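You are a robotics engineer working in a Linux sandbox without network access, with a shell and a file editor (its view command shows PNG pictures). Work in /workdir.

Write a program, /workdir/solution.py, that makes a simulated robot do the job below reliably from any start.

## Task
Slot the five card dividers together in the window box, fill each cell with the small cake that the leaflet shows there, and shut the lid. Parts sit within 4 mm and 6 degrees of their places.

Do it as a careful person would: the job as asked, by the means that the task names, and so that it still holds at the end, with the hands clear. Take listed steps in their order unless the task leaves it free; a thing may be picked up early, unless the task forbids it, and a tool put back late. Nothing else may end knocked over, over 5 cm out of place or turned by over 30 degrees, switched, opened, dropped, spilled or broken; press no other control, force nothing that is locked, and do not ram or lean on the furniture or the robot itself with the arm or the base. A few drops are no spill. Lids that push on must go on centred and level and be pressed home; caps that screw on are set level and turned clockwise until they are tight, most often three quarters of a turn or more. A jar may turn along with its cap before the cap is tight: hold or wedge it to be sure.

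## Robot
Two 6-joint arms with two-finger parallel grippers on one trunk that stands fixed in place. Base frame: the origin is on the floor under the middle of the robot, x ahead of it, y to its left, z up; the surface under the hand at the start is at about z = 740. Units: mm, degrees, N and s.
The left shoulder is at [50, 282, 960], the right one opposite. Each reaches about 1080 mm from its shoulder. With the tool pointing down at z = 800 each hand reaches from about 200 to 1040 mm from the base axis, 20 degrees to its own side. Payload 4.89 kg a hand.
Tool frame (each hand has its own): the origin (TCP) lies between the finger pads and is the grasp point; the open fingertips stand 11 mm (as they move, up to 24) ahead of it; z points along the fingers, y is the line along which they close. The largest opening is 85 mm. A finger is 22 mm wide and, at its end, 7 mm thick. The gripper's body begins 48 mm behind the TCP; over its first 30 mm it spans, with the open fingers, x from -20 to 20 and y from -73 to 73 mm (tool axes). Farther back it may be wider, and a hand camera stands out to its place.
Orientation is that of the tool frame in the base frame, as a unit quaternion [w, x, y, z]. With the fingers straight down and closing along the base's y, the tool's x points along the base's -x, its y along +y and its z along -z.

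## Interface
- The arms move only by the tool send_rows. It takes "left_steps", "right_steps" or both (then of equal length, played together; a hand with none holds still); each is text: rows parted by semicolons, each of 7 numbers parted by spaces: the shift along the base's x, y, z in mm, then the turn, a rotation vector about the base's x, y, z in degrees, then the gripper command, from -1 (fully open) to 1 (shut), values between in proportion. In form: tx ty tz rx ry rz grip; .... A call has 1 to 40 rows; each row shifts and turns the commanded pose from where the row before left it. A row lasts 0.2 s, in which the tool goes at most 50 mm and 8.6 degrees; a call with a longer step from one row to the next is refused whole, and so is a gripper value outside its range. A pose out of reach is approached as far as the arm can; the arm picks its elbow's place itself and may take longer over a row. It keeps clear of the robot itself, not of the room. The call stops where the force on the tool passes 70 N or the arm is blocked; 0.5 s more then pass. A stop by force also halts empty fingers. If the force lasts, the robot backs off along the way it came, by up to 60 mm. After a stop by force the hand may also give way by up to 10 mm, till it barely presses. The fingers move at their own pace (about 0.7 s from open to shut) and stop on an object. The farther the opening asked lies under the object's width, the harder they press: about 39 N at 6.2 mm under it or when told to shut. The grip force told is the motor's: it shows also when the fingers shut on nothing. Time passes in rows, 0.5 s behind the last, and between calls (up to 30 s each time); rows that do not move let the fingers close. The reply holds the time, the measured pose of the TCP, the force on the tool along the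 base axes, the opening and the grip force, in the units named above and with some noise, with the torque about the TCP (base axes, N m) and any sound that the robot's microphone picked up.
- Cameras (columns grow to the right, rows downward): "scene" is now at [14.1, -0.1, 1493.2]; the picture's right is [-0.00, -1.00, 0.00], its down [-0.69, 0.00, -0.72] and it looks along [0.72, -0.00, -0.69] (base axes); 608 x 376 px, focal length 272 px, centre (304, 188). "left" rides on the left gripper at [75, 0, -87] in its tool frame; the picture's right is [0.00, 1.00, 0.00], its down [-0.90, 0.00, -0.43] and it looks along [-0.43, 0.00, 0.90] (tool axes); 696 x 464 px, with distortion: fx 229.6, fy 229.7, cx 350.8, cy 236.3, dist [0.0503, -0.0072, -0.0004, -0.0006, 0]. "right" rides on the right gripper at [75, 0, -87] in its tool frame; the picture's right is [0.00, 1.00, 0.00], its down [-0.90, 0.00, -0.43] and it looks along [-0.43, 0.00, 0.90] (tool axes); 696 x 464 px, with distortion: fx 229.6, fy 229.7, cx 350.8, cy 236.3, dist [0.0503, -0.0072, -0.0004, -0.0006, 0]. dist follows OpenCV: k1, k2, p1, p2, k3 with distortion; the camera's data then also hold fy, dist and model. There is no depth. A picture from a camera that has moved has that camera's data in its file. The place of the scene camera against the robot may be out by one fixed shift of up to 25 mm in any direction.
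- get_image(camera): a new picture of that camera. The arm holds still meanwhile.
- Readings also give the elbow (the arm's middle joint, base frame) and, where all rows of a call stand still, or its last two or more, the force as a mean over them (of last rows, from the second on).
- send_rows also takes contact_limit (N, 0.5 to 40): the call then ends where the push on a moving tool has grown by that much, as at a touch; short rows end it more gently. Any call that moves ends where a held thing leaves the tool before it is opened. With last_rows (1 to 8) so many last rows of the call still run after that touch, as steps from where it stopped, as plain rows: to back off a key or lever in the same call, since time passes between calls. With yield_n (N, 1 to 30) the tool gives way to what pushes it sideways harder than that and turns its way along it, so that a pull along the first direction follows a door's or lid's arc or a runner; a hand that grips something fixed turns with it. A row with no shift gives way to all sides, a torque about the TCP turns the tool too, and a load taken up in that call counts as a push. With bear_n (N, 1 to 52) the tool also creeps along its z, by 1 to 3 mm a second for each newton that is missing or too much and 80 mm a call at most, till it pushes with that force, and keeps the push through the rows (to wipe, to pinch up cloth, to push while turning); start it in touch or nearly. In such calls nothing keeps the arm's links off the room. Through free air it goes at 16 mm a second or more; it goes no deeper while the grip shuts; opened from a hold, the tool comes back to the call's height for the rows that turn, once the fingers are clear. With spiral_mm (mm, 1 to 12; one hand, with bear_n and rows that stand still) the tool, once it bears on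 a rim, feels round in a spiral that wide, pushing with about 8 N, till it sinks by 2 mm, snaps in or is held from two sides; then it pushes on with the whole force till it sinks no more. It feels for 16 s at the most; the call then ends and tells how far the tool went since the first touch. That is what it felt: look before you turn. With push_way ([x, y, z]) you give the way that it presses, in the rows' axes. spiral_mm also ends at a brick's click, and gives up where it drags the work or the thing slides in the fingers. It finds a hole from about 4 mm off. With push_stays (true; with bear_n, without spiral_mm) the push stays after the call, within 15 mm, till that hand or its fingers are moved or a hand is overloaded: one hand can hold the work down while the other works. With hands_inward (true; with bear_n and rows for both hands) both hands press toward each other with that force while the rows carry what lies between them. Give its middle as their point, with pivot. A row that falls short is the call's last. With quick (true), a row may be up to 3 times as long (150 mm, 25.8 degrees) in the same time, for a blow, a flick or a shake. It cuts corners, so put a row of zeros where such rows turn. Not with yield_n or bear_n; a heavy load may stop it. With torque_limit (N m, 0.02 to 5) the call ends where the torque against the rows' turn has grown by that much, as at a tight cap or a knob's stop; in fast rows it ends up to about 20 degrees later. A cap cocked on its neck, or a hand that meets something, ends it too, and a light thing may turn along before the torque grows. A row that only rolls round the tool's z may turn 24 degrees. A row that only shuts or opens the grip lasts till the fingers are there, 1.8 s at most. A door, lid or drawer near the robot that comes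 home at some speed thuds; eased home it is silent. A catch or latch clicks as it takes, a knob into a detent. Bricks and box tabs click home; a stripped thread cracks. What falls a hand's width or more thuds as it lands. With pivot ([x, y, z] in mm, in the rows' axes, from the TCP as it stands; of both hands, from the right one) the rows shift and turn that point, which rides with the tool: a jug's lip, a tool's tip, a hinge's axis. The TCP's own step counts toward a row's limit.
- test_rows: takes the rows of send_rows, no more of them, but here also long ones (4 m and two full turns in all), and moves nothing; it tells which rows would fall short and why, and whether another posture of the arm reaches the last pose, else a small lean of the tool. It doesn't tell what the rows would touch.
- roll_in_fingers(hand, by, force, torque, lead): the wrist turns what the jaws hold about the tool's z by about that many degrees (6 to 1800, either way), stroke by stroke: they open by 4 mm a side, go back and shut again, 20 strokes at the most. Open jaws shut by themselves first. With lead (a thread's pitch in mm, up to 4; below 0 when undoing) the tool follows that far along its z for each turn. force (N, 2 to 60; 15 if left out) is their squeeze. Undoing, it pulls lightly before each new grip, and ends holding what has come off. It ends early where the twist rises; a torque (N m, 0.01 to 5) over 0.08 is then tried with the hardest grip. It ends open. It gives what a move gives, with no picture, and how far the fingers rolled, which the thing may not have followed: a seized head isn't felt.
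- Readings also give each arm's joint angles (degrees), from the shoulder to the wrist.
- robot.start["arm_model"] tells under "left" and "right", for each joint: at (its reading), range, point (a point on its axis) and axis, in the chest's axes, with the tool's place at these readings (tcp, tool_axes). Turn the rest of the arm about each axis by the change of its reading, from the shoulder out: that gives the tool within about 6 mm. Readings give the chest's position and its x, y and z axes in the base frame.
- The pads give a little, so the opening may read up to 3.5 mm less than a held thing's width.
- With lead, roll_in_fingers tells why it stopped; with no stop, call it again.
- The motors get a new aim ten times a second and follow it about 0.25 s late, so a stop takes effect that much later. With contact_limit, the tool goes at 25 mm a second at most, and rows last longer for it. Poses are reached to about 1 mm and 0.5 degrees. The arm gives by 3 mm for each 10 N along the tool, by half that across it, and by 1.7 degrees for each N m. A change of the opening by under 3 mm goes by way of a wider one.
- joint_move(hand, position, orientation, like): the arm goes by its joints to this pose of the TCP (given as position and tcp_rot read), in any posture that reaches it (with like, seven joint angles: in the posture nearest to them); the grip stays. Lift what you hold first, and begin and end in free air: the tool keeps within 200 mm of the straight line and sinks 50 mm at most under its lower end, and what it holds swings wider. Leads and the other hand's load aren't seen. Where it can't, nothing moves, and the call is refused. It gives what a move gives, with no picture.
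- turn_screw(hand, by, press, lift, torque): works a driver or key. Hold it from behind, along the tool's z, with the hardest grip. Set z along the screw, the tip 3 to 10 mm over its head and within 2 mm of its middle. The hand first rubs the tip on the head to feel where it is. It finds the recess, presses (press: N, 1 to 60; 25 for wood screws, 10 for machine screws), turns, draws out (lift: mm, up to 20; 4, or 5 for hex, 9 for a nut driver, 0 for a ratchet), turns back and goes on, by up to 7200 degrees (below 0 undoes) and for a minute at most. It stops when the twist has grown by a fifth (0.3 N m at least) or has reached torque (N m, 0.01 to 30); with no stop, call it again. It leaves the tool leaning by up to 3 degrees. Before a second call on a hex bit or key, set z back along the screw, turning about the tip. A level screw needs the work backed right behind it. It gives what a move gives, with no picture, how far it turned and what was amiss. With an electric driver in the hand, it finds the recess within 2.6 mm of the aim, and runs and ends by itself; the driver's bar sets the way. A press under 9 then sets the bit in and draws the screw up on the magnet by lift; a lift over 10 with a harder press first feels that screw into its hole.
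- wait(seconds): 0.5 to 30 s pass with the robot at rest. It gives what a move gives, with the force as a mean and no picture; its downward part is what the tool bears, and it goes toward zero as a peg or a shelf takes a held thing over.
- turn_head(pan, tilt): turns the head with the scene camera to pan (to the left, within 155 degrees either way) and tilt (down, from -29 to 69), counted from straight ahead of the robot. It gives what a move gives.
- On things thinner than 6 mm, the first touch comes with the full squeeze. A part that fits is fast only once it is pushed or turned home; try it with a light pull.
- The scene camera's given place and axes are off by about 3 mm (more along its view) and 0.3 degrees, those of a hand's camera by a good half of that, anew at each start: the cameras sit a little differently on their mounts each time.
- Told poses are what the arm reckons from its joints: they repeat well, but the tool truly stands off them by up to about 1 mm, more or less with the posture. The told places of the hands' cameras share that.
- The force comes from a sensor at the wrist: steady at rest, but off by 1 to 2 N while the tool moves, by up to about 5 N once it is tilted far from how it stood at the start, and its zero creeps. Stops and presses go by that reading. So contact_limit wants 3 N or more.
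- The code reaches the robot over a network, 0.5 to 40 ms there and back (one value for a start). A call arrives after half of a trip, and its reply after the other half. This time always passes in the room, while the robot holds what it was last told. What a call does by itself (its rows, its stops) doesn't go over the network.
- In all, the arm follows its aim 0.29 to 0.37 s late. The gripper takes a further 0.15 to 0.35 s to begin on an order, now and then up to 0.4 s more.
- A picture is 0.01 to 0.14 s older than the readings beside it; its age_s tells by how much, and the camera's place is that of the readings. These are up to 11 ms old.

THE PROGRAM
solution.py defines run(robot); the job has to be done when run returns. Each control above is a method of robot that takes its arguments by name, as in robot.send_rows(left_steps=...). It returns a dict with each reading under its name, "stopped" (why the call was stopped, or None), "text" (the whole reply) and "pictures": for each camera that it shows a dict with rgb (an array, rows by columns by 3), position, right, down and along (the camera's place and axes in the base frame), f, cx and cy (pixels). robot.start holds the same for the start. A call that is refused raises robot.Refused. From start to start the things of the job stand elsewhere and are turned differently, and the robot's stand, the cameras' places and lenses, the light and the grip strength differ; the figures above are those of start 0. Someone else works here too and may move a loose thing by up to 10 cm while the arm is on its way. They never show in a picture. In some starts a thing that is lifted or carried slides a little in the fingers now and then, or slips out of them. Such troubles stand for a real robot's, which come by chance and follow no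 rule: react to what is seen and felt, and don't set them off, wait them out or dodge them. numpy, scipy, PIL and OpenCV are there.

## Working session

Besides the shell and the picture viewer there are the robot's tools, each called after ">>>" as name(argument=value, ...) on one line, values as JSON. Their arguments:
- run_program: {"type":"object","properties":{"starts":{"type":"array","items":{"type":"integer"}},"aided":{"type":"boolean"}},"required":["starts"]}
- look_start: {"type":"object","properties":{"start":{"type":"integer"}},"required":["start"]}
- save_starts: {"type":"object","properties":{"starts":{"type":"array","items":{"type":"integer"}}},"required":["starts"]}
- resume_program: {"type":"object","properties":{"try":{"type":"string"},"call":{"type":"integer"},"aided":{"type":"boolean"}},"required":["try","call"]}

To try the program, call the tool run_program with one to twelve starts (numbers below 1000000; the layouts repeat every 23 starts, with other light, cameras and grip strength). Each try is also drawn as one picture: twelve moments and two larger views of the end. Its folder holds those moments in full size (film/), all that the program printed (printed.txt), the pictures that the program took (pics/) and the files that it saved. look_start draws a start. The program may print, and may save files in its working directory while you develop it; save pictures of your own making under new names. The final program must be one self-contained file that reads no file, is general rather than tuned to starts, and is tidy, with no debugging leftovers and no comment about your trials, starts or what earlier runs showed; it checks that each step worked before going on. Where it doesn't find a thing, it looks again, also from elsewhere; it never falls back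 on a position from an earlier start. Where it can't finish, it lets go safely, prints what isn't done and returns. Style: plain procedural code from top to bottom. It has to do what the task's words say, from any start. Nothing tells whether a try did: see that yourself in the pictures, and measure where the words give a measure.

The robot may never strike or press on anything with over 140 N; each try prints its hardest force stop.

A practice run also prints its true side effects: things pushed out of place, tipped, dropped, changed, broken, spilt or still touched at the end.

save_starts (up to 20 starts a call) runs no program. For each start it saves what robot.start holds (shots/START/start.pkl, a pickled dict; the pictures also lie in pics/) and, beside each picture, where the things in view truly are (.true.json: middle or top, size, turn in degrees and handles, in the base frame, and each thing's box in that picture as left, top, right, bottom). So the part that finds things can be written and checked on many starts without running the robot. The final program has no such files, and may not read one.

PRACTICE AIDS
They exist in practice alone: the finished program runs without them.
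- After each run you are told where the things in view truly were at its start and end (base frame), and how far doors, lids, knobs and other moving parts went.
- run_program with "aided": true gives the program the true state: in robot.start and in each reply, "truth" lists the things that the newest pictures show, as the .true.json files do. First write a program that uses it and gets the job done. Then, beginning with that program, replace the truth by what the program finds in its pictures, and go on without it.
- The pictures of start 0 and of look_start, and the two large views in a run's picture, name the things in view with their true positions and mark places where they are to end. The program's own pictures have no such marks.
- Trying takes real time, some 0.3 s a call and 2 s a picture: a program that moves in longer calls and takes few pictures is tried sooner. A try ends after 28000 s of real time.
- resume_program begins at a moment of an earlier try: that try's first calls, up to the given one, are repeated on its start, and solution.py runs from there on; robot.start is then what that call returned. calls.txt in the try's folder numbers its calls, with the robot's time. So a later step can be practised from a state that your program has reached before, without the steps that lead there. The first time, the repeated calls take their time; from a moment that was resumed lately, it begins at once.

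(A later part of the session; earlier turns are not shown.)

```bash
cd /workdir; cat dev/p9_act.py
```

```text
# ---------------------------------------------------------------- handling the cakes

def squeeze(hand):
    """The grip force as a mean over several readings, since a cake is held more gently than one reading tells."""
    forces = [grip_force(hand)]
    while len(forces) < 4 and sum(forces) < 2.6:
        rest(hand)
        forces.append(grip_force(hand))
    return np.mean(forces)


def holds(hand):
    return squeeze(hand) > 0.3 and opening(hand) > 1.2


def release(hand, width):
    set_opening(hand, width)
    state["load"][hand] = state["held"][hand] = None


def follow_cake(cake, hand):
    """How far the cake stands from where it was noted, as far as this hand's camera can tell."""
    view = look(hand)
    seen = fit_level([view], cake, 6.0) if cake["kind"] else fit_cup([view], cake["middle"])
    shift, sight = seen["middle"] - cake["middle"], cake["middle"] - view["place"]
    if tilt_of(cake) > 10.0 or np.linalg.norm(sight[:2]) > -sight[2]:
        across = view["tool"][1][:, 1]
        shift = across * (shift @ across) * (cake["kind"] is not None)
    if np.linalg.norm(shift) > 9.0 or seen["quality"] < (0.45 if cake["kind"] else -1.0):
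        raise Trouble("a cake is not where it was")
    cake["middle"] = cake["middle"] + shift
    return np.append(shift, (0.0, 0.0))


def lift_cake(cake, hand, height):
    """Closes the fingers gently on the cake and lifts it."""
    grip = state["pose"][hand]
    wide = state["width"][hand]
    for width, least in ((CAKE_WIDTH, 0.6), (CAKE_WIDTH - 1.0, 0.5), (CAKE_WIDTH - 2.0, 0.3)):
        set_opening(hand, width)
        if squeeze(hand) > least:
            break
        set_opening(hand, wide)
    else:
        raise Trouble("the fingers closed on no cake")
    cake["where"], cake["grip"] = "hand", grip
    state["held"][hand] = cake
    state["load"][hand] = np.array([[*(cake["middle"] - grip[:3]) @ tool_axes(grip), 25.0]])
    glide(hand, [raised(grip, height)], 14.0)


def take_cake(cake, hand, grip):
    travel(hand, backed(grip, 70.0), CAKE_OPENING)
    for back in (30.0, 0.0):
        grip = grip + follow_cake(cake, hand)
        glide(hand, [backed(grip, back)], 12.0)
    lift_cake(cake, hand, 40.0)


def put_cake(cake, hand, drop):
    """Sets the held cake down on the table or the board."""
    travel(hand, raised(drop, 40.0))
    glide(hand, [raised(drop, 8.0)], 12.0)
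    feel(hand, drop, 4.0, 1.5)
    placed = carried(cake, drop)
    cake.update(where="table", middle=placed["middle"], axis=UP if placed["axis"][2] > 0.77 else placed["axis"])
    release(hand, CAKE_OPENING)
    glide(hand, [backed(state["pose"][hand], 70.0)], 14.0)


def shift_cake(cake, boxes, fetchers=tuple(SIDE)):
    """Moves a cake to a free place clear of the box's frames, and turns it toward upright on the way."""
    inspect(cake)
    plan = plan_shift(cake, boxes, fetchers)
    if plan is None:
        raise Trouble("a cake lies where no hand can take it")
    hand, grip, drop = plan
    take_cake(cake, hand, grip)
    put_cake(cake, hand, drop)
    inspect(cake)


def stand_cakes_up():
    for _ in range(4 * len(CELLS)):
        toppled = [cake for cake in cakes_at("table") if tilt_of(cake) > 10.0]
        if not toppled:
            return
        shift_cake(min(toppled, key=tilt_of), [state["box"]])
    raise Trouble("the toppled cakes do not stay upright")


def lower_cake(cake, hand, cell):
    """Sets the held cake in the middle of its cell."""
    for _ in range(3):
        pose = cell_pose(hand, cell, state["box"])
        if pose is None:
            raise Trouble("a cell is out of reach")
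        turn = pose[3] - state["box"][2]
        travel(hand, raised(pose, 50.0))
        view = look(hand)
        if box_stays(hand, view):
            break
    else:
        raise Trouble("the box does not stay in its place")
    take_measured_pose(hand)
    held = carried(cake, state["pose"][hand])
    seen = fit_level([view], held, 4.0)
    slide = (seen["middle"] - held["middle"]) @ heading(pose[3])
    if seen["quality"] < 0.35 or abs(slide) > 3.5:
        raise Trouble("the cake has slid in the fingers or out of them")
    pose = over_cell(cell, state["box"], [state["box"][2] + turn])[0]
    pose[:3] -= heading(pose[3]) * (slide - np.clip(0.4 * slide, -0.6, 0.6))
    glide(hand, [raised(pose, 50.0), raised(pose, 20.0)], 10.0)
    if feel(hand, pose, 4.0, 2.0) and state["pose"][hand][2] > pose[2] + 4.0:
        glide(hand, [raised(pose, 50.0)], 10.0)
        raise Trouble("the cake does not go down into its cell")
    cake.update(where="cell", cell=cell, middle=to_world(state["box"], CELLS[cell]), axis=UP)
    release(hand, CELL_OPENING)
    glide(hand, [raised(pose, 10.0)], 4.0)
    glide(hand, [raised(pose, 50.0)], 14.0)
    if fit_level([look(hand)], cake, 4.0)["quality"] < 0.3:
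        raise Trouble("the cake is not to be seen in its cell")


def fill_cell(cell):
    """Brings a cake of the kind that the leaflet shows to a cell, by way of the table if one hand cannot."""
    for _ in range(4):
        if any(cake["cell"] == cell for cake in cakes_at("cell")):
            return
        stand_cakes_up()
        hands = cell_hands(cell, state["box"])
        cakes = [cake for cake in cakes_at("table") if cake["kind"] == state["kinds"][cell]]
        if not cakes or not hands:
            raise Trouble("no %s cake can be brought to its cell" % state["kinds"][cell])
        ways = [(cake, *grip) for cake in cakes if (grip := plain_grip(cake, hands))]
        if ways:
            cake, hand, grip = ways[0]
            take_cake(cake, hand, grip)
            lower_cake(cake, hand, cell)
        else:
            shift_cake(cakes[0], [state["box"]], hands)
    raise Trouble("no cake gets within reach of its cell")


# ---------------------------------------------------------------- handling the box and the cards

def drag_box(goal):
    """Slides the box by a wall to the goal."""
    plan = plan_drag(state["box"], goal)
    if plan is None:
        raise Trouble("no hand can slide the box")
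    hand, wall, grip = plan
    travel(hand, raised(drag_path(state["box"], goal, wall, grip, 2)[0], 45.0), WALL_OPENING)
    follow_box([look(hand)])
    path = drag_path(state["box"], goal, wall, grip, 12)
    glide(hand, [raised(path[0], 45.0), raised(path[0], 18.0)], 12.0)
    if feel(hand, path[0], 5.0, 3.0):
        raise Trouble("the fingers do not get over the box's wall")
    set_opening(hand, 0.0)
    if not holds(hand):
        raise Trouble("the fingers closed on no wall")
    glide(hand, path[1:], 10.0, 3.0)
    note_box(goal)
    set_opening(hand, WALL_OPENING)
    glide(hand, [raised(path[-1], 45.0)], 12.0)
    follow_box([look(hand)], 9.0)


def bring_box_near():
    """Slides the box to where the arms reach all of it, after clearing the cakes out of its way."""
    for _ in range(3):
        plan = plan_box()
        if plan is None:
            raise Trouble("there is no place at which the arms reach the whole box")
        goal, blocking = plan
        if np.allclose(goal, state["box"]):
            return
        for cake in blocking:
            shift_cake(cake, np.linspace(state["box"], goal, 8))
        drag_box(goal)
        if workable(state["box"]):
            return
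    raise Trouble("the box does not get within reach")


def pick_card(card, hand, grip, frame, foot):
    """Pinches a card that stands in this frame with its foot at that height, and lifts it."""
    pose = pinch(frame, foot + CARD_HEIGHT - CARD_GRIP_DEPTH, grip)
    set_opening(hand, CARD_OPENING)
    travel(hand, raised(pose, 60.0))
    glide(hand, [raised(pose, 18.0)], 14.0)
    if feel(hand, pose, 5.0, 3.0):
        raise Trouble("the fingers do not get over a divider")
    set_opening(hand, 0.0)
    if not holds(hand):
        raise Trouble("the fingers closed on no divider")
    spine = to_world(frame, combinations(np.linspace(-0.46, 0.46, 13) * card["length"], [0], [foot + 14]))
    state["load"][hand] = np.column_stack([(spine - pose[:3]) @ tool_axes(pose), np.full(len(spine), 14.0)])
    card.update(where="hand", grip=pinch(card["frame"], BOARD_Z + CARD_HEIGHT - CARD_GRIP_DEPTH, grip))
    state["held"][hand] = card
    glide(hand, [raised(pose, 20.0)], 5.0)
    glide(hand, [raised(pose, 60.0)], 14.0)


def take_card(card, hand, grip):
    """Takes a card from the rack, or from where it stands loose in the box."""
    if card["where"] == "loose":
        turn = plan_way_in(card, hand, [grip], state["box"])[1]
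        pick_card(card, hand, grip, seat(card, state["box"]) + card["off"] + [0, 0, turn], FLOOR_Z + card["proud"])
        return
    travel(hand, raised(pinch(card["frame"], BOARD_Z + CARD_HEIGHT - CARD_GRIP_DEPTH, grip), 60.0), CARD_OPENING + 22.0)
    frame, quality = fit_frame([look(hand)], card_pairs(card["length"], BOARD_Z + CARD_HEIGHT, False), card["frame"],
                               4.0, 0.5)
    if quality < 0.1:
        raise Trouble("a divider is not where it was")
    card["frame"][:2] = to_world(card["frame"], to_frame(card["frame"], frame) * (0, 1, 0))[:2]
    pick_card(card, hand, grip, card["frame"], BOARD_Z)


def sink_card(hand, home, lift):
    """Feels a held card down into its slots, if need be from a little to either side. Tells how far it stays short."""
    def sink(offset):
        goal = home + np.append(offset * heading(home[3] + 90.0), (0.0, 0.0))
        glide(hand, [raised(state["pose"][hand], home[2] + lift - state["pose"][hand][2]), raised(goal, lift)], 6.0)
        feel(hand, raised(goal, -2.0), 5.0, 1.5)
        if not holds(hand):
            raise Trouble("the divider has slipped from the fingers")
        return state["pose"][hand][2] - home[2]

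    shortfalls = {}
    for offset in (0.0, 0.9, -0.9, 1.8, -1.8, 2.7, -2.7):
        shortfalls[offset] = sink(offset)
        if shortfalls[offset] < 4.0:
            return shortfalls[offset]
    return sink(min(shortfalls, key=lambda offset: shortfalls[offset] + 0.5 * abs(offset)))


def lower_card(card, hand, grip):
    """Brings the held card askew under the rim, turns it straight and feels it down into its slots."""
    for _ in range(3):
        way = plan_way_in(card, hand, [grip], state["box"])
        if way is None:
            raise Trouble("a divider's seat is out of reach")
        travel(hand, card_path(card, state["box"], *way)[0])
        if box_stays(hand, look(hand)):
            break
    else:
        raise Trouble("the box does not stay in its place")
    over, under, straight, _ = card_path(card, state["box"], *way)
    glide(hand, [over])
    if feel(hand, under, 4.0, 2.5):
        raise Trouble("the divider does not get under the box's rim")
    glide(hand, [straight], 5.0, 2.0)
    follow_box([look(hand)])
    home, along = card_path(card, state["box"], *way)[3], heading(straight[3])
    home[:3] -= along * ((home[:3] - straight[:3]) @ along)
    shortfall = sink_card(hand, home, straight[2] - home[2])
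    if shortfall > CARD_GRIP_DEPTH + 3.0:
        raise Trouble("the divider does not find its slots")
    card.update(where="loose", proud=0.0, off=np.zeros(3))
    release(hand, CARD_OPENING)
    glide(hand, [raised(state["pose"][hand], 55.0)], 12.0)
    view = look(hand)
    follow_box([view])
    if shortfall > 4.0:
        press_card(card)
    note_card(card, [view])
    if card["where"] != "box":
        raise Trouble("the divider does not sit in its place")


def fingers_in_box(frames, tips, alongs, width):
    """The hand and the tool poses with the fingertips at that height across each frame, within the box."""
    grips = combinations(alongs, FLIPS, (0.0, -8.0, 8.0, -16.0, 16.0))
    paths = np.array([[pinch(frame, tips, grip, width) for frame in frames] for grip in grips])
    paths = np.concatenate([paths, raised(paths[:, :1], 45.0)], 1)
    blocks, effort = obstacles(("box",)) + wall_blocks(state["box"]), 0.3 * abs(grips[:, 2]) + 0.005 * abs(paths[:, 0, 3])
    rooms = {hand: room_along(hand, paths, width, blocks) for hand in SIDE}
    score, hand, index = max((min(room, 6.0) - effort[index] - 1e3 * (room < 1.0), hand, index) for hand in SIDE
                             for index, room in enumerate(rooms[hand]))
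    if score < -500.0:
        raise Trouble("no hand reaches into the box")
    return hand, paths[index, :-1]


def press_card(card):
    """Presses a card home by its middle, and notes how far its top still stands too high."""
    hand, (pose,) = fingers_in_box([seat(card, state["box"])], FLOOR_Z + CARD_HEIGHT, (0.0,), 0.0)
    travel(hand, raised(pose, 45.0), 0.0)
    glide(hand, [raised(pose, 22.0)], 12.0)
    feel(hand, raised(pose, -3.0), 6.0, 1.0)
    card["proud"] = max(0.0, state["pose"][hand][2] - pose[2])
    glide(hand, [raised(pose, 45.0)], 12.0)


def square_card(card):
    """Takes a short card in the box by the top of one end and turns it square."""
    home = seat(card, state["box"])
    hand, (start, goal) = fingers_in_box([home + card["off"], home], FLOOR_Z + CARD_HEIGHT - 3.5, (-45.0, 45.0), 9.0)
    travel(hand, raised(start, 45.0), 9.0)
    glide(hand, [raised(start, 22.0)], 12.0)
    feel(hand, start, 4.0, 2.0)
    set_opening(hand, 0.0)
    glide(hand, [raised(goal, state["pose"][hand][2] - start[2])], 1.5, 1.5)
    set_opening(hand, 9.0)
    glide(hand, [raised(goal, 22.0)], 8.0)
    glide(hand, [raised(goal, 45.0)], 12.0)


def set_card(card):
    if card["where"] == "box":
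        return
    if card["where"] == "lost":
        card["where"] = "rack"
    plan = plan_card(card, state["box"])
    if plan is None and plan_card(card, state["box"], state["cakes"]):
        shift_cake(min(cakes_at("table"), key=lambda cake: np.linalg.norm(cake["middle"][:2] - card["frame"][:2])),
                   [state["box"]])
        plan = plan_card(card, state["box"])
    if plan is None:
        raise Trouble("no hand can bring a divider to the box")
    take_card(card, *plan)
    lower_card(card, *plan)


def lead_lid():
    """Leads the lid down with one finger and presses it home."""
    plan = plan_lid(state["box"])
    if plan is None:
        raise Trouble("no hand reaches the lid")
    hand, grip = plan
    angles = np.arange(state["lid"] + 8.0, 5.9, -1.5)
    travel(hand, raised(lid_path(state["box"], grip, angles)[0], 30.0), LID_OPENING)
    if state["lid"] > 90.0:
        follow_box([look(hand)])
    path = lid_path(state["box"], grip, angles)
    glide(hand, [raised(path[0], 30.0), path[0]], 8.0)
    glide(hand, path[1:])
    shut = lid_path(state["box"], grip, [0.0])[0]
    feel(hand, raised(shut, -4.0), 5.0, 1.0)
    glide(hand, [raised(shut, 30.0)], 8.0)
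    glide(hand, [within_reach(hand, raised(shut, 130.0))])


def shut_lid():
    for _ in range(3):
        lead_lid()
        state["lid"] = 60.0
        state["lid"] = lid_angle(views_of(to_world(state["box"], (0, -40.0, RIM_Z)), 270.0, 3))
        if state["lid"] < 2.5:
            return
    raise Trouble("the lid does not shut")


# ---------------------------------------------------------------- the job

def still_held(thing, hand):
    return holds(hand) or (thing.get("kind") is not None
                           and fit_level([look(hand)], carried(thing, state["pose"][hand]), 4.0)["quality"] > 0.5)


def put_back(thing, hand):
    """Sets a held card in its rack, or a held cake on a free place."""
    glide(hand, [raised(state["pose"][hand], max(0.0, RIM_Z + 58.0 - state["pose"][hand][2]))], 10.0)
    if "kind" in thing:
        drop = plan_drop(thing, hand, thing["grip"], thing["grip"][4], tilt_of(thing), [state["box"]], SIDE)
        put_cake(thing, hand, thing["grip"] if drop is None else drop)
    else:
        travel(hand, raised(thing["grip"], 45.0))
        sink_card(hand, thing["grip"], 30.0)
        thing["where"] = "rack"


def free_hand(hand):
    """Puts back what the hand still holds and draws it out of the work."""
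    thing = state["held"][hand]
    if thing is not None and still_held(thing, hand):
        put_back(thing, hand)
    elif thing is not None:
        thing["where"] = "lost"
    release(hand, CARD_OPENING if state["width"][hand] <= CARD_OPENING else max(state["width"][hand], CELL_OPENING))
    if state["pose"][hand][2] < RIM_Z + 60.0:
        glide(hand, [within_reach(hand, backed(state["pose"][hand], 60.0))], 10.0)


def take_stock():
    """Frees the hands, looks at everything anew and sets right what has gone amiss in the box."""
    for hand in SIDE:
        free_hand(hand)
    if state["lid"] > 90.0:
        all_seen = look_round()
        if not workable(state["box"]):
            bring_box_near()
        if cards_at("box", "lost") or not all_seen:
            tidy_box()


def attempt(step, *things):
    """Does a step; after trouble it takes stock and tries again."""
    for tries in range(6):
        try:
            if tries:
                take_stock()
            return step(*things)
        except (Trouble, state["robot"].Refused) as trouble:
            print("Trouble:", trouble)
            last = trouble
    raise Trouble(last)


def park():
    """Leaves both hands empty and clear of the work."""
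    for hand in (*SIDE, *SIDE):
        try:
            if np.linalg.norm(state["pose"][hand] - rest_pose(hand)) > 20.0:
                free_hand(hand)
                travel(hand, rest_pose(hand), alone=False)
        except (Trouble, state["robot"].Refused) as trouble:
            print("Trouble:", trouble)


def run(robot):
    begin(robot)
    try:
        attempt(look_round)
        read = attempt(read_leaflet)
        attempt(bring_box_near)
        if not read and not attempt(read_leaflet):
            raise Trouble("the leaflet cannot be read")
        for card in state["cards"]:
            attempt(set_card, card)
        for cell in range(len(CELLS)):
            attempt(fill_cell, cell)
        attempt(finish_box)
        attempt(shut_lid)
    except Trouble as trouble:
        print("Given up: %s. Not done: %d dividers, %d cakes and the lid."
              % (trouble, len(SLOTS) + 1 - len(cards_at("box")), len(CELLS) - len(cakes_at("cell"))))
    park()
```

```bash
cd /workdir; for f in dev/x_log.py dev/x_res.py dev/x_t2.py dev/x_t3.py dev/s.sh dev/off.py dev/e_strays.py dev/build.py /tmp/ed.py; do echo "=== $f"; cat $f; done; ls runs | tail -30
```

```text
=== dev/x_log.py
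# development-only logging (wraps the program's functions)
import sys, json, pickle, time, traceback
np.set_printoptions(suppress=True, precision=1, linewidth=220)
DEV={'truth':{}, 'data':[], 'n':0, 'depth':0, 't0':time.time(), 'last':[]}
def say(*a): print('%4d %5.0f'%(DEV['n'],time.time()-DEV['t0']),' '*DEV['depth'],*a,file=DEV['log'])
def brief(x):
    if isinstance(x,dict) and 'middle' in x: return '<%s %s t%.0f q%.2f %s>'%(x['kind'],x['middle'],tilt_of(x),x.get('quality',0),x['where'])
    if isinstance(x,dict) and 'slot' in x: return '<card %d %s %s>'%(x['slot'],x['frame'],x['where'])
    if isinstance(x,dict): return '<view>'
    if isinstance(x,(list,tuple)): return '['+', '.join(brief(y) for y in x)+']'
    if isinstance(x,np.ndarray) and x.size>8: return 'arr%s'%(x.shape,)
    if isinstance(x,(float,np.floating)): return '%.2f'%x
    return str(x)
def true_near(p,names=None,r=40):
    T=[t for t in DEV['last'] if (names is None or any(n in t['name'] for n in names)) and np.linalg.norm(np.array(t['centre'][:2])-p[:2])<r]
    return ' '.join('TRUE(%s %s yaw%d t%d)'%(t['name'][:5],np.array(t['centre']),t['yaw'],t['tilt']) for t in T)
def traced(name,result=True,args=True,extra=None):
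    f=globals()[name]
    def g(*a,**k):
        if args: say(name,*[brief(x) for x in a])
        DEV['depth']+=1
        try: r=f(*a,**k)
        finally: DEV['depth']-=1
        if result: say('=',name,brief(r),extra(a,r) if extra else '')
        return r
    globals()[name]=g
class Spy:
    def __init__(s,robot): s.robot=robot; s.start=robot.start; s.Refused=robot.Refused
    def send_rows(s,**k):
        DEV['n']+=1; r=s.robot.send_rows(**k); h='left' if 'left_steps' in k else 'right'
        snd=[l for l in r['text'].split('\n') if 'sound' in l.lower() or 'heard' in l.lower()]
        if r['stopped'] or snd or 'contact_limit' in k or np.linalg.norm(r[h+'_contact_force'])>4:
            say('rows',h,np.array(r[h+'_position']),'F',np.array(r[h+'_contact_force']),'w',r[h+'_gripper_width'],'g',r[h+'_grip_force'],'STOP '+r['stopped'] if r['stopped'] else '',*snd)
        return r
    def get_image(s,camera):
        DEV['n']+=1; r=s.robot.get_image(camera=camera); p=dict(r['pictures'][camera]); p.pop('rgb')
        T=r.get('truth') or []; DEV['last']=T
        DEV['data'].append(dict(n=DEV['n'],tag=[f.name for f in traceback.extract_stack() if f.name not in ('g','look','get_image')][-3:],hand=camera,pose=state['pose'][camera].copy(),meas=measured(camera),width=opening(camera),cam=p,truth=T,
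            state=pickle.dumps({k:v for k,v in state.items() if k not in ('robot','reading')})))
        h=state['held'][camera]
        if h is not None:
            place,axes=measured(camera); mid=place+axes@state['load'][camera][:,:3].mean(0)
            T=[t for t in T if np.linalg.norm(t['centre']-mid)<25]
            if T: say('INHAND',T[0]['name'],(T[0]['centre']-mid)@axes,'tilt',T[0]['tilt'])
        return r
for n in ('take_cake','put_cake','shift_cake','lower_cake','fill_cell','drag_box','take_card','lower_card','shut_lid','free_hand','look_round','square_card','press_card','centre_cake','fetch_stray','take_stock'): traced(n,False) if n in globals() else None
for n in ('sink_card','lid_angle'): traced(n,True,False)
for n in ('plan_shift','plan_card','plan_drag','plan_lid','plan_box'): traced(n,True,False) if n in ('plan_shift','plan_box') else None
traced('inspect',True,False,lambda a,r:brief(a[0])+true_near(a[0]['middle'],KINDS))
traced('follow_cake',True,False,lambda a,r:brief(a[0])+true_near(a[0]['middle'],KINDS))
traced('note_card',True,False,lambda a,r:'%s %s off %s proud %.1f'%(a[0]['slot'],a[0]['where'],a[0]['off'],a[0]['proud']))
traced('lift_cake',True,False,lambda a,r:'w %.1f g %.1f'%(opening(a[1]),grip_force(a[1])))
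traced('note_cakes',True,False,lambda a,r:'\n'+'\n'.join('            '+brief(c) for c in state['cakes']))
traced('read_leaflet',True,False,lambda a,r:' '.join(k[:3] for k in state['kinds']))
_ff=fit_frame
def fit_frame(views,pairs,guess,spread,turn):
    f,q=_ff(views,pairs,guess,spread,turn)
    say('fit_frame',len(views),f,'moved',f-guess,'q%.2f'%q,true_near(f,('box','divider'),12 if len(pairs)<150 else 30) if len(views)==1 else ''); return f,q
_fl=fit_level
def fit_level(views,cake,spread=0.0):
    r=_fl(views,cake,spread)
    if cake['where'] in ('hand','cell'): say('fit_level',brief(r),'moved',r['middle']-cake['middle'],'inbox',to_frame(state['box'],r['middle']),true_near(r['middle'],KINDS,20))
    return r
def verdict(robot):
    T=list(robot.get_image(camera='scene').get('truth') or [])
    b=[t for t in T if t['name']=='window box']
    if not b: return
    box=np.array([*b[0]['centre'][:2],b[0]['yaw']],float)
    if abs(wrap(state['box'][2]-box[2]))<0.9: box[2]=state['box'][2]
    out=[]
    for t in T:
        p=to_frame(box,t['centre']); k=t['name'].split()[0]
        if k in KINDS:
            own=CELLS[2*KINDS.index(k):2*KINDS.index(k)+2]; d=p-own[np.argmin(np.linalg.norm(own-p,axis=1))]
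            out.append('%s%s(%.1f,%.1f,%.0f t%d)'%('!!' if np.linalg.norm(d)>3.3 or t['tilt']>4 else '',k[:3],*d,t['tilt']))
        elif 'divider' in t['name']:
            x=0 if k=='long' else min(SLOTS,key=lambda s:abs(s-p[0])); d=p-(x,0,768.5); y=(t['yaw']-box[2]-(k!='long')*90+90)%180-90
            out.append('%s%s(%.1f,%.1f,%.0f y%.0f t%d)'%('!!' if np.linalg.norm(d)>3 or t['tilt']>4 or abs(y)>4 else '',k[:2],*d,y,t['tilt']))
        elif 'lid' in t['name']: out.append('lid%s'%{a:t[a] for a in t if a not in ('name','box','size','foot_top_z')})
    say('VERDICT n=%d'%len(out),' '.join(out))
_run=run
def run(robot):
    DEV['log']=open('log.txt','w',buffering=1)
    real=sys.stdout
    class Tee:
        def write(s,t):
            real.write(t)
            if t.strip(): say('PRINT',t)
        def flush(s): real.flush()
    sys.stdout=Tee()
    try:
        _run(Spy(robot))
        verdict(robot)
    except Exception: say(traceback.format_exc()); raise
    finally:
        sys.stdout=real; pickle.dump(DEV['data'],open('data.pkl','wb'))
=== dev/x_res.py
# development-only: restores the state of a logged run at a picture call (for resume_program); uses x_log.py
def resume(robot,run_name,n):
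    DEV['log']=open('log.txt','w',buffering=1)
    d=[d for d in pickle.load(open('/workdir/runs/%s/data.pkl'%run_name,'rb')) if d['n']==n][0]
    state.clear(); state.update(pickle.loads(d['state'])); state['robot']=Spy(robot); state['reading']=robot.wait(seconds=0.5)
    DEV['n']=1000
def harness(robot,run_name,n,test):
    resume(robot,run_name,n)
    try: test(robot); verdict(robot)
    except Exception: say(traceback.format_exc())
    finally: pickle.dump(DEV['data'],open('data.pkl','wb'))
def truth_in_box():
    T=DEV['last']; b=[t for t in T if t['name']=='window box']; box=np.array([*b[0]['centre'][:2],b[0]['yaw']],float) if b else state['box'].copy()
    if abs(wrap(state['box'][2]-box[2]))<0.9: box[2]=state['box'][2]
    return box,T
=== dev/x_t2.py
def rel(tag):
    box,T=truth_in_box(); out=[]
    for t in T:
        p=to_frame(box,t['centre']); k=t['name'].split()[0]
        if k in KINDS: own=CELLS[np.argmin(np.linalg.norm(CELLS-p,axis=1))]; out.append('%s(%.1f,%.1f t%d)'%(k[:3],*(p-own)[:2],t['tilt']))
        elif k=='short': out.append('sh(y%.0f t%d)'%((t['yaw']-box[2])%180-90,t['tilt']))
        elif 'lid' in t['name']: out.append('lid %.1f'%t['now'])
    say(tag,*out)
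def top_drag(spot,yaw0,shift,press):
    box=state['box']
    for hand in SIDE:
        poses=np.array([pinch([*to_world(box,spot)[:2],box[2]+yaw0],spot[2]-press,(0,f,0),0.0) for f in FLIPS])
        room=room_along(hand,np.stack([poses,raised(poses,40)],1),0.0,lid_blocks(box,state['lid']))-0.01*abs(poses[:,3])
        if room.max()>0: break
    pose=poses[room.argmax()]; travel(hand,raised(pose,40),0.0); look(hand); rel('before')
    glide(hand,[raised(pose,8)],10.0); glide(hand,[pose,pose],2.0); rest(hand); say('F',push_on(hand))
    goal=pose+np.append(turn_z(box[2])@[*shift,0],(0,0)); glide(hand,[goal],1.0); say('F',push_on(hand))
    glide(hand,[raised(goal,8)],2.0); glide(hand,[raised(goal,45)],10.0); set_opening(hand,60); look(hand); rel('after %s %s p%.1f'%(spot,shift,press))
def test(robot):
    views=views_of(to_world(state['box'],(0,0,RIM_Z-12)),200.0,3); follow_box(views); rel('start')
    for cell,shift,press in ((0,(4,0),1.5),(2,(0,4),1.5),(4,(-4,0),3),(7,(0,-4),3),(9,(3,3),2)):
        top_drag((*CELLS[cell][:2],FLOOR_Z+38),0,shift,press)
    top_drag((30,-49,FLOOR_Z+28),90,(5,0),1.0)
    top_drag((-30,49,FLOOR_Z+28),90,(5,0),0.3)
    views=views_of(to_world(state['box'],(0,0,RIM_Z-12)),200.0,3); follow_box(views); rel('end')
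    shut_lid()
    views=views_of(to_world(state['box'],(0,0,RIM_Z-12)),200.0,3); rel('lid')
    robot.wait(seconds=30); look(views[0]['hand']); rel('lid later')
def run(robot): harness(robot,'027_start112',446,test)
=== dev/x_t3.py
def tidy_box(): pass
def box_views():
    V=[views_of(to_world(state['box'],(x,0,RIM_Z-12)),190.0,1)[0] for x in (-90,0,90)]
    return V+views_of(to_world(state['box'],(0,0,RIM_Z-12)),230.0,3)[1:]
def drop_cell(cell,rng):
    for _ in range(4):
        stand_cakes_up(); hands=cell_hands(cell,state['box'])
        cakes=[c for c in cakes_at('table') if c['kind']==state['kinds'][cell]]
        ways=[(c,*g) for c in cakes if (g:=plain_grip(c,hands))]
        if not ways: shift_cake(cakes[0],[state['box']],hands); continue
        cake,hand,grip=ways[0]; take_cake(cake,hand,grip)
        pose=raised(cell_pose(hand,cell,state['box']),50)
        off=np.array([rng.uniform(-24,24),-np.sign(CELLS[cell][1])*rng.uniform(-20,24),0])
        travel(hand,pose); pose[:3]+=turn_z(state['box'][2])@off; pose[2]+=rng.uniform(0,15)
        if clearance(hand,pose,60,lid_blocks(state['box'],state['lid']))[0]>5 and reachable(hand,pose)[0]: glide(hand,[pose])
        pose=state['pose'][hand]; cake.update(where='dropped',cell=cell); release(hand,60); say('DROP',cell,off)
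        glide(hand,[within_reach(hand,raised(pose,40))]); box_views(); return
def run2(robot):
    begin(robot)
    attempt(look_round); attempt(read_leaflet); attempt(bring_box_near)
    for card in state['cards']: attempt(set_card,card)
    rng=np.random.default_rng(int(abs(state['box'][0])*1000))
    order=rng.permutation(10)
    for cell in order[:5]: attempt(fill_cell,int(cell))
    box_views()
    try:
        for cell in order[5:]: drop_cell(int(cell),rng)
    except Trouble as t: print(t)
    park()
_run=run2
=== dev/s.sh
#!/bin/bash
# summary of logged runs: s.sh 023
for d in /workdir/runs/$1*; do echo "== $(basename $d)"; grep -E "PRINT|VERDICT|Traceback|Error|left the tool|thud" $d/log.txt | grep -v "stopped in row 1 .*left the tool" | grep -v "PRINT Trouble:$" | sed 's/; the commanded pose is now the measured one//; s/stopped in row//' | cut -c1-${2:-420}; done
=== dev/off.py
# offline harness: loads the parts and recorded runs
import sys,glob,pickle,time
sys.path.insert(0,'/workdir/dev')
import vt
from vt import save,stack
exec(''.join(open(p).read() for p in sorted(glob.glob('/workdir/dev/p[0-9]*.py'))))
np.set_printoptions(suppress=True, precision=2, linewidth=200)
RUNS=['010_start5','010_start15','010_start17']+['013_start%d'%i for i in (23,24,29,30,37,43,45)]
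def fresh():
    state.clear(); state.update(white={},mount={h:np.zeros(3) for h in SIDE},lid=LID_OPEN,load={h:None for h in SIDE})
def load_run(run):
    D=vt.records(run); T={}
    for d in D:
        for t in d['truth'] or []: T.setdefault((t['name'],tuple(np.round(np.array(t['centre'])/3))),t)
    return D,list(T.values())
def view_of(d): return make_view(d['hand'],d['cam'],d['meas'],d['width'])
def tbox(T):
    b=[t for t in T if t['name']=='window box'][0]; return np.array([*b['centre'][:2],b['yaw']])
def tcakes(T): return [t for t in T if t['name'].split()[0] in KINDS]
def u8(x): return np.clip(x,0,255).astype(np.uint8)

def prepared(run):
    fresh(); D,T=load_run(run); S=[]
    for h in SIDE:
        vs=[view_of(d) for d in D if d['hand']==h and d['tag']=='survey']; calibrate_camera(h,vs); S+=vs
    return D,T,S
PAL={'steamed':(255,0,160),'sesame':(255,190,0),'coconut':(0,220,0),'chocolate':(255,0,0),'yam':(150,0,255),'lid':(0,90,255),'board':(70,60,30),'card':(0,170,170),'white':(90,90,90)}
def classes(v): return u8(sum(colour(v,k)[...,None]*np.array(c) for k,c in PAL.items()))

def restore(run,n):
    """state and view at picture call n of a logged run"""
    D=vt.records(run); d=[d for d in D if d['n']==n][0]
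    state.clear(); state.update(pickle.loads(d['state'])); return d,view_of(d)
def overlay(v,pts,col=(255,0,0),im=None,k=2):
    im=cv2.resize(u8(v['rgb']),None,fx=k,fy=k,interpolation=cv2.INTER_CUBIC) if im is None else im
    for p in project(v,np.reshape(pts,(-1,3))): cv2.circle(im,(int((p[0]+.5)*k),int((p[1]+.5)*k)),0,col,-1)
    return im
=== dev/e_strays.py
exec(open('/workdir/dev/off.py').read())
import os
runs=sys.argv[1:] or [r for r in sorted(os.listdir('/workdir/runs')) if r[:3] in ('031','032')]
for run in runs:
    D=[d for d in vt.records(run) if 'box_views' in d['tag']]
    for k in range(len(D)//6):
        S=D[6*k:6*k+6]; state.clear(); state.update(pickle.loads(S[0]['state']))
        V=[view_of(d) for d in S]; T={(t['name'],tuple(t['centre'])):t for d in S for t in d['truth']}.values()
        follow_box(V[:3])
        for c in cards_at('box'): note_card(c,V[:3])
        TC=[t for t in tcakes(T) if in_box(np.array(t['centre']))]
        tb=tbox(T); sk=[(t['yaw']-state['box'][2])%180-90 for t in sorted([t for t in T if t['name']=='short divider'],key=lambda t:to_frame(state['box'],t['centre'])[0])]
        pass
        for c in cakes_at('dropped'): state['cakes'].remove(c) if False else None
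        t0=time.time(); F=find_strays(V[:3]+V[4:]); out=[]; got=set()
        for c in F+cakes_at('cell'):
            t=min(TC,key=lambda t:np.linalg.norm(c['middle']-t['centre'])); e=c['middle']-t['centre']; got.add(id(t))
            if c['where']!='cell' and (t['name'].split()[0]!=c['kind'] or c['quality']<0.6 or np.linalg.norm(e)>3.5 or abs(t['tilt']-tilt_of(c))>12): out.append('%s%s %d>%d e%.1f,%.1f q%.2f;'%('' if t['name'].split()[0]==c['kind'] else '!!'+str(c['kind']),t['name'][:3],t['tilt'],tilt_of(c),np.linalg.norm(e[:2]),e[2],c['quality']))
        M=[(t['name'],t['tilt']) for t in TC if id(t) not in got]
        if out or M: print(run[9:],k,*out,'MISSED %s'%M if M else '')
=== dev/build.py
import sys,glob
parts=sorted(glob.glob('/workdir/dev/p[0-9]*.py'))
args=sys.argv[1:]
s=''.join(open(p).read() for p in parts)
for a in args: s+='\n\n'+open('/workdir/dev/'+a).read()
open('/workdir/solution.py','w').write(s)
compile(s,'solution.py','exec')
=== /tmp/ed.py
def sub(path,old,new,count=1):
    s=open('/workdir/dev/'+path).read(); assert s.count(old)>=1,(path,old); open('/workdir/dev/'+path,'w').write(s.replace(old,new,count))
def cut(path,start,end,new):
    s=open('/workdir/dev/'+path).read(); i=s.index(start); j=s.index(end,i+1) if end else len(s); open('/workdir/dev/'+path,'w').write(s[:i]+new+s[j:])
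027_start129
028_start112
029_start125
029_start130
029_start131
029_start132
029_start133
029_start134
029_start135
029_start136
029_start137
029_start138
029_start139
029_start140
030_start141
030_start142
030_start147
030_start149
030_start151
030_start157
031_start141
031_start142
032_start147
032_start149
032_start151
032_start157
032_start159
032_start160
032_start163
032_start164
```

```bash
cd /workdir; ls runs | head -70 | tr '\n' ' '; echo; grep -v "rows\|fit_frame" runs/028_start112/log.txt | cut -c1-260 | head -40; cat dev/x_t1.py; cat dev/x_geom.py; cut -c1-200 runs/025*/log.txt | grep -v "rows\|fit_\|follow" | head -70
```

```text
003_start1 004_start9 005_start9 006_start9 007_start9 008_start19 009_start19 010_start15 010_start17 010_start5 011_start9 013_start23 013_start24 013_start29 013_start30 013_start37 013_start43 013_start45 014_start55 015_start55 016_start55 017_start55 018_start55 019_start55 020_start9 021_start32 021_start78 022_start32 022_start9 023_start24 023_start78 024_start24 025_start55 026_start100 026_start107 026_start112 026_start97 027_start112 027_start115 027_start116 027_start117 027_start121 027_start122 027_start125 027_start129 028_start112 029_start125 029_start130 029_start131 029_start132 029_start133 029_start134 029_start135 029_start136 029_start137 029_start138 029_start139 029_start140 030_start141 030_start142 030_start147 030_start149 030_start151 030_start157 031_start141 031_start142 032_start147 032_start149 032_start151 032_start157 
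1009   902  start sh(y-0 t3) sh(y-0 t3) sh(y-0 t2) sh(y-0 t0) ste(0.7,-0.4 t0) ste(0.5,-0.1 t0) ses(0.6,0.4 t0) ses(0.8,0.1 t0) coc(-0.0,0.3 t0) coc(-0.3,0.6 t0) cho(0.4,-0.1 t0) cho(0.1,0.2 t0) yam(1.8,-0.8 t0) yam(-0.8,1.1 t0)
1013   908  before sh(y-0 t3) sh(y-0 t3) sh(y-0 t2) sh(y-0 t0) ste(0.7,-0.4 t0) ste(0.5,-0.1 t0) ses(0.6,0.4 t0) ses(0.8,0.1 t0) coc(-0.0,0.3 t0) coc(-0.3,0.6 t0) cho(0.4,-0.1 t0) cho(0.1,0.2 t0) yam(1.8,-0.8 t0) yam(-0.8,1.1 t0)
1016   912  F [-1.  -0.7  0.8]
1017   915  F [-0.6 -0.4  0.9]
1022   920  after (np.float64(-120.0), np.float64(31.0), 792.5) (4, 0) p1.5 sh(y-0 t3) sh(y-0 t3) sh(y-0 t2) sh(y-0 t0) ste(0.7,-0.4 t0) ste(2.4,0.5 t0) ses(0.6,0.4 t0) ses(0.8,0.1 t0) coc(-0.0,0.3 t0) coc(-0.3,0.6 t0) cho(0.4,-0.1 t0) cho(0.1,0.2 t0) yam(1.8,
1025   923  before sh(y-0 t3) sh(y-0 t3) sh(y-0 t2) sh(y-0 t0) ste(0.7,-0.4 t0) ste(2.4,0.5 t0) ses(0.6,0.4 t0) ses(0.8,0.1 t0) coc(-0.0,0.3 t0) coc(-0.3,0.6 t0) cho(0.4,-0.1 t0) cho(0.1,0.2 t0) yam(1.8,-0.8 t0) yam(-0.8,1.1 t0)
1028   927  F [-0.6 -0.1  1.4]
1029   929  F [-1.2 -0.1  0.5]
1034   934  after (np.float64(-60.0), np.float64(31.0), 792.5) (0, 4) p1.5 sh(y-0 t3) sh(y-0 t3) sh(y-0 t2) sh(y-0 t0) ste(0.7,-0.4 t0) ste(2.4,0.5 t0) ses(0.9,2.6 t0) ses(0.8,0.1 t0) coc(-0.0,0.3 t0) coc(-0.3,0.6 t0) cho(0.4,-0.1 t0) cho(0.1,0.2 t0) yam(1.8,-
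1037   937  before sh(y-0 t3) sh(y-0 t3) sh(y-0 t2) sh(y-0 t0) ste(0.7,-0.4 t0) ste(2.4,0.5 t0) ses(0.9,2.6 t0) ses(0.8,0.1 t0) coc(-0.0,0.3 t0) coc(-0.3,0.6 t0) cho(0.4,-0.1 t0) cho(0.1,0.2 t0) yam(1.8,-0.8 t0) yam(-0.8,1.1 t0)
1040   941  F [ 0.  -0.2  1.7]
1041   943  F [-0.3 -1.3  1.8]
1046   948  after (np.float64(0.0), np.float64(31.0), 792.5) (-4, 0) p3.0 sh(y-0 t3) sh(y-0 t3) sh(y-0 t2) sh(y-0 t0) ste(0.7,-0.4 t0) ste(2.4,0.5 t0) ses(0.9,2.6 t0) ses(0.8,0.1 t0) coc(-0.0,0.3 t0) coc(-2.2,-0.0 t0) cho(0.4,-0.1 t0) cho(0.1,0.2 t0) yam(1.8,-
1049   951  before sh(y-0 t3) sh(y-0 t3) sh(y-0 t2) sh(y-0 t0) ste(0.7,-0.4 t0) ste(2.4,0.5 t0) ses(0.9,2.6 t0) ses(0.8,0.1 t0) coc(-0.0,0.3 t0) coc(-2.2,-0.0 t0) cho(0.4,-0.1 t0) cho(0.1,0.2 t0) yam(1.8,-0.8 t0) yam(-0.8,1.1 t0)
1052   955  F [-0.8 -0.3  1.6]
1053   957  F [-0.7 -0.4  2.4]
1058   962  after (np.float64(60.0), np.float64(-31.0), 792.5) (0, -4) p3.0 sh(y-0 t3) sh(y-0 t3) sh(y-0 t2) sh(y-0 t0) ste(0.7,-0.4 t0) ste(2.4,0.5 t0) ses(0.9,2.6 t0) ses(0.8,0.1 t0) coc(-0.0,0.3 t0) coc(-2.2,-0.0 t0) cho(1.0,-2.0 t0) cho(0.1,0.2 t0) yam(1.8
1061   964  before sh(y-0 t3) sh(y-0 t3) sh(y-0 t2) sh(y-0 t0) ste(0.7,-0.4 t0) ste(2.4,0.5 t0) ses(0.9,2.6 t0) ses(0.8,0.1 t0) coc(-0.0,0.3 t0) coc(-2.2,-0.0 t0) cho(1.0,-2.0 t0) cho(0.1,0.2 t0) yam(1.8,-0.8 t0) yam(-0.8,1.1 t0)
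1064   968  F [-0.3 -0.1  1.5]
1065   970  F [-0.6  0.5  1.4]
1070   974  after (np.float64(120.0), np.float64(-31.0), 792.5) (3, 3) p2.0 sh(y-0 t3) sh(y-0 t3) sh(y-0 t2) sh(y-0 t0) ste(0.7,-0.4 t0) ste(2.4,0.5 t0) ses(0.9,2.6 t0) ses(0.8,0.1 t0) coc(-0.0,0.3 t0) coc(-2.2,-0.0 t0) cho(1.0,-2.0 t0) cho(0.1,0.2 t0) yam(1.8
1073   977  before sh(y-0 t3) sh(y-0 t3) sh(y-0 t2) sh(y-0 t0) ste(0.7,-0.4 t0) ste(2.4,0.5 t0) ses(0.9,2.6 t0) ses(0.8,0.1 t0) coc(-0.0,0.3 t0) coc(-2.2,-0.0 t0) cho(1.0,-2.0 t0) cho(0.1,0.2 t0) yam(1.8,-0.8 t0) yam(1.4,3.9 t0)
1076   981  F [-1.1 -0.1  4.1]
1077   982  F [0.2 2.3 4.8]
1082   987  after (30, -49, 782.5) (5, 0) p1.0 sh(y-0 t2) sh(y-0 t2) sh(y-0 t3) sh(y-0 t3) ste(0.7,-0.4 t0) ste(2.1,1.5 t0) ses(0.6,3.6 t0) ses(0.8,0.1 t0) coc(-0.0,0.3 t0) coc(-2.2,-0.0 t0) cho(0.7,-1.0 t0) cho(0.1,0.2 t0) yam(1.8,-0.8 t0) yam(1.4,3.9 t0)
1085   989  before sh(y-0 t2) sh(y-0 t2) sh(y-0 t3) sh(y-0 t3) ste(0.7,-0.4 t0) ste(2.1,1.5 t0) ses(0.6,3.6 t0) ses(0.8,0.1 t0) coc(-0.0,0.3 t0) coc(-2.2,-0.0 t0) cho(0.7,-1.0 t0) cho(0.1,0.2 t0) yam(1.8,-0.8 t0) yam(1.4,3.9 t0)
1088   992  F [-0.4 -0.1  1.5]
1089   994  F [0.  1.4 2.1]
1094   998  after (-30, 49, 782.5) (5, 0) p0.3 sh(y-0 t1) sh(y-1 t3) sh(y-0 t3) sh(y-0 t3) ste(0.7,-0.4 t0) ste(2.1,1.5 t0) ses(0.6,3.6 t0) ses(0.8,0.1 t0) coc(-0.0,0.3 t0) coc(0.0,-0.3 t0) cho(0.7,-1.0 t0) cho(0.1,0.2 t0) yam(1.8,-0.8 t0) yam(1.4,3.9 t0)
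1105  1010  end sh(y0 t1) sh(y-1 t3) sh(y0 t3) sh(y0 t3) ste(0.8,-0.6 t0) ste(2.0,1.3 t0) ses(0.5,3.5 t0) ses(0.9,0.0 t0) coc(0.0,0.3 t0) coc(-0.0,-0.3 t0) cho(0.7,-0.9 t0) cho(0.1,0.3 t0) yam(1.7,-0.6 t0) yam(1.4,4.2 t0)
1105  1010  shut_lid
1123  1044  lid sh(y0 t1) sh(y-1 t3) sh(y0 t3) sh(y0 t3) ste(0.8,-0.7 t0) ste(2.0,1.1 t0) ses(0.5,3.4 t0) ses(0.9,-0.0 t0) coc(0.0,0.3 t0) coc(-0.0,-0.3 t0) cho(0.8,-0.9 t0) cho(0.0,0.4 t0) yam(1.7,-0.5 t0) yam(1.4,4.3 t0)
1125  1057  lid later sh(y0 t1) sh(y-1 t3) sh(y0 t3) sh(y0 t3) ste(0.8,-0.7 t0) ste(2.0,1.1 t0) ses(0.5,3.4 t0) ses(0.9,-0.0 t0) coc(0.0,0.3 t0) coc(-0.0,-0.3 t0) cho(0.8,-0.9 t0) cho(0.0,0.4 t0) yam(1.7,-0.5 t0) yam(1.4,4.3 t0)
1125  1058  VERDICT n=15 lo(1.3,-0.6,0 y0 t0) sh(1.1,-0.1,0 y0 t1) sh(1.2,0.6,0 y-1 t3) sh(1.0,-0.9,0 y0 t3) sh(1.1,-0.2,0 y0 t3) ste(0.8,-0.7,0 t0) ste(2.0,1.1,0 t0) !!ses(0.5,3.4,0 t0) ses(0.9,-0.0,0 t0) coc(0.0,0.3,0 t0) coc(-0.0,-0.3,0 t0) cho(0.8,-0.9,0 t
import sys
def run(robot):
    sys.stdout=open('log.txt','w',buffering=1)
    begin(robot)
    print(robot.start['text'][:900])
    def test(hand,goal):
        place,axes=measured(hand); goal=np.array(goal,float)
        r=robot.test_rows(**{hand+'_steps':' '.join('%.2f'%v for v in (*(goal[:3]-place),*Rotation.from_matrix(tool_axes(goal)@axes.T).as_rotvec(degrees=True),-1))})
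        print(hand,goal,r['text'][:300])
    test('left',backed([652.1,-340.,773.7,-27.2,31.],70))
    state['box']=np.array([744,49,11.])
    print(play('right',between([state['pose']['right'],np.array([300,-400,1140,0,0.])],40,6)))
    print({k:v for k,v in state['reading'].items() if 'right' in k})
    test('left',backed([652.1,-340.,773.7,-27.2,31.],70))
    print(play('left',between([state['pose']['left'],np.array([600,-100,1000,0,0.])],40,6)))
    for y in (-200,-300,-400,-480):
      for x in (620,760):
        for yaw,pitch in ((0,0),(-30,40),(-60,-60),(90,-60),(30,-60)):
            p=np.array([x,y,860,yaw,pitch],float)
            if reachable('left',p)[0]: test('left',p)
def cam_at(place,yaw,pitch):
    pose=np.array([0,0,0,yaw,pitch],float); pose[:3]=np.array(place)-tool_axes(pose)@np.array([75,0,-87.]); return pose
def run(robot):
    sys.stdout=open('log.txt','w',buffering=1)
    begin(robot); truth_world(robot.start['truth'])
    for i in (1,5,9,3,6):
        c=state['cakes'][i]; hand='left' if c['middle'][1]>0 else 'right'
        p=cam_at(c['middle']+[-130,0,25],0,72)
        print(c,p,reachable(hand,p),clearance(hand,p,85,obstacles()))
        try: travel(hand,p); snap(hand,'side '+c['kind'])
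        except Trouble as e: print(e)
    travel('right',[700,-100,1000,90,0])
    travel('left',cam_at([700,120,1030],-90,62),alone=False)
    for w in (85,56,44,37,20,3):
        set_opening('right',w); snap('right','hand',cam='left'); snap('right','own')
    glide('right',[[700,-100,1000,0,0]]); snap('right','hand',cam='left')
steamed h16 w40.8 g0.78 | h20 w40.8 g0.55 | h23 w40.0 g0.55 | h26 w40.0 g0.70 | h29 w40.0 g0.05 | h32 w40.0 g0.03
sesame h16 w40.4 g1.00 | h20 w38.4 g1.50 | h23 w40.8 g1.28 | h26 w40.8 g0.05 | h29 w40.8 g0.03 | h32 w40.8 g0.05
coconut h16 w39.6 g1.72 | h20 w40.4 g0.72 | h23 w40.7 g0.82 | h26 w40.8 g0.52 | h29 w39.6 g0.05 | h32 w39.6 g0.07
chocolate h16 w40.0 g0.97 | h20 w40.4 g1.33 | h23 w40.8 g1.15 | h26 w40.0 g1.15 | h29 w40.0 g0.42 | h32 w40.0 g0.03
yam h16 w40.4 g1.33 | h20 w38.4 g1.35 | h23 w40.8 g1.28 | h26 w40.0 g1.20 | h29 w40.0 g0.07 | h32 w40.0 g0.03
```

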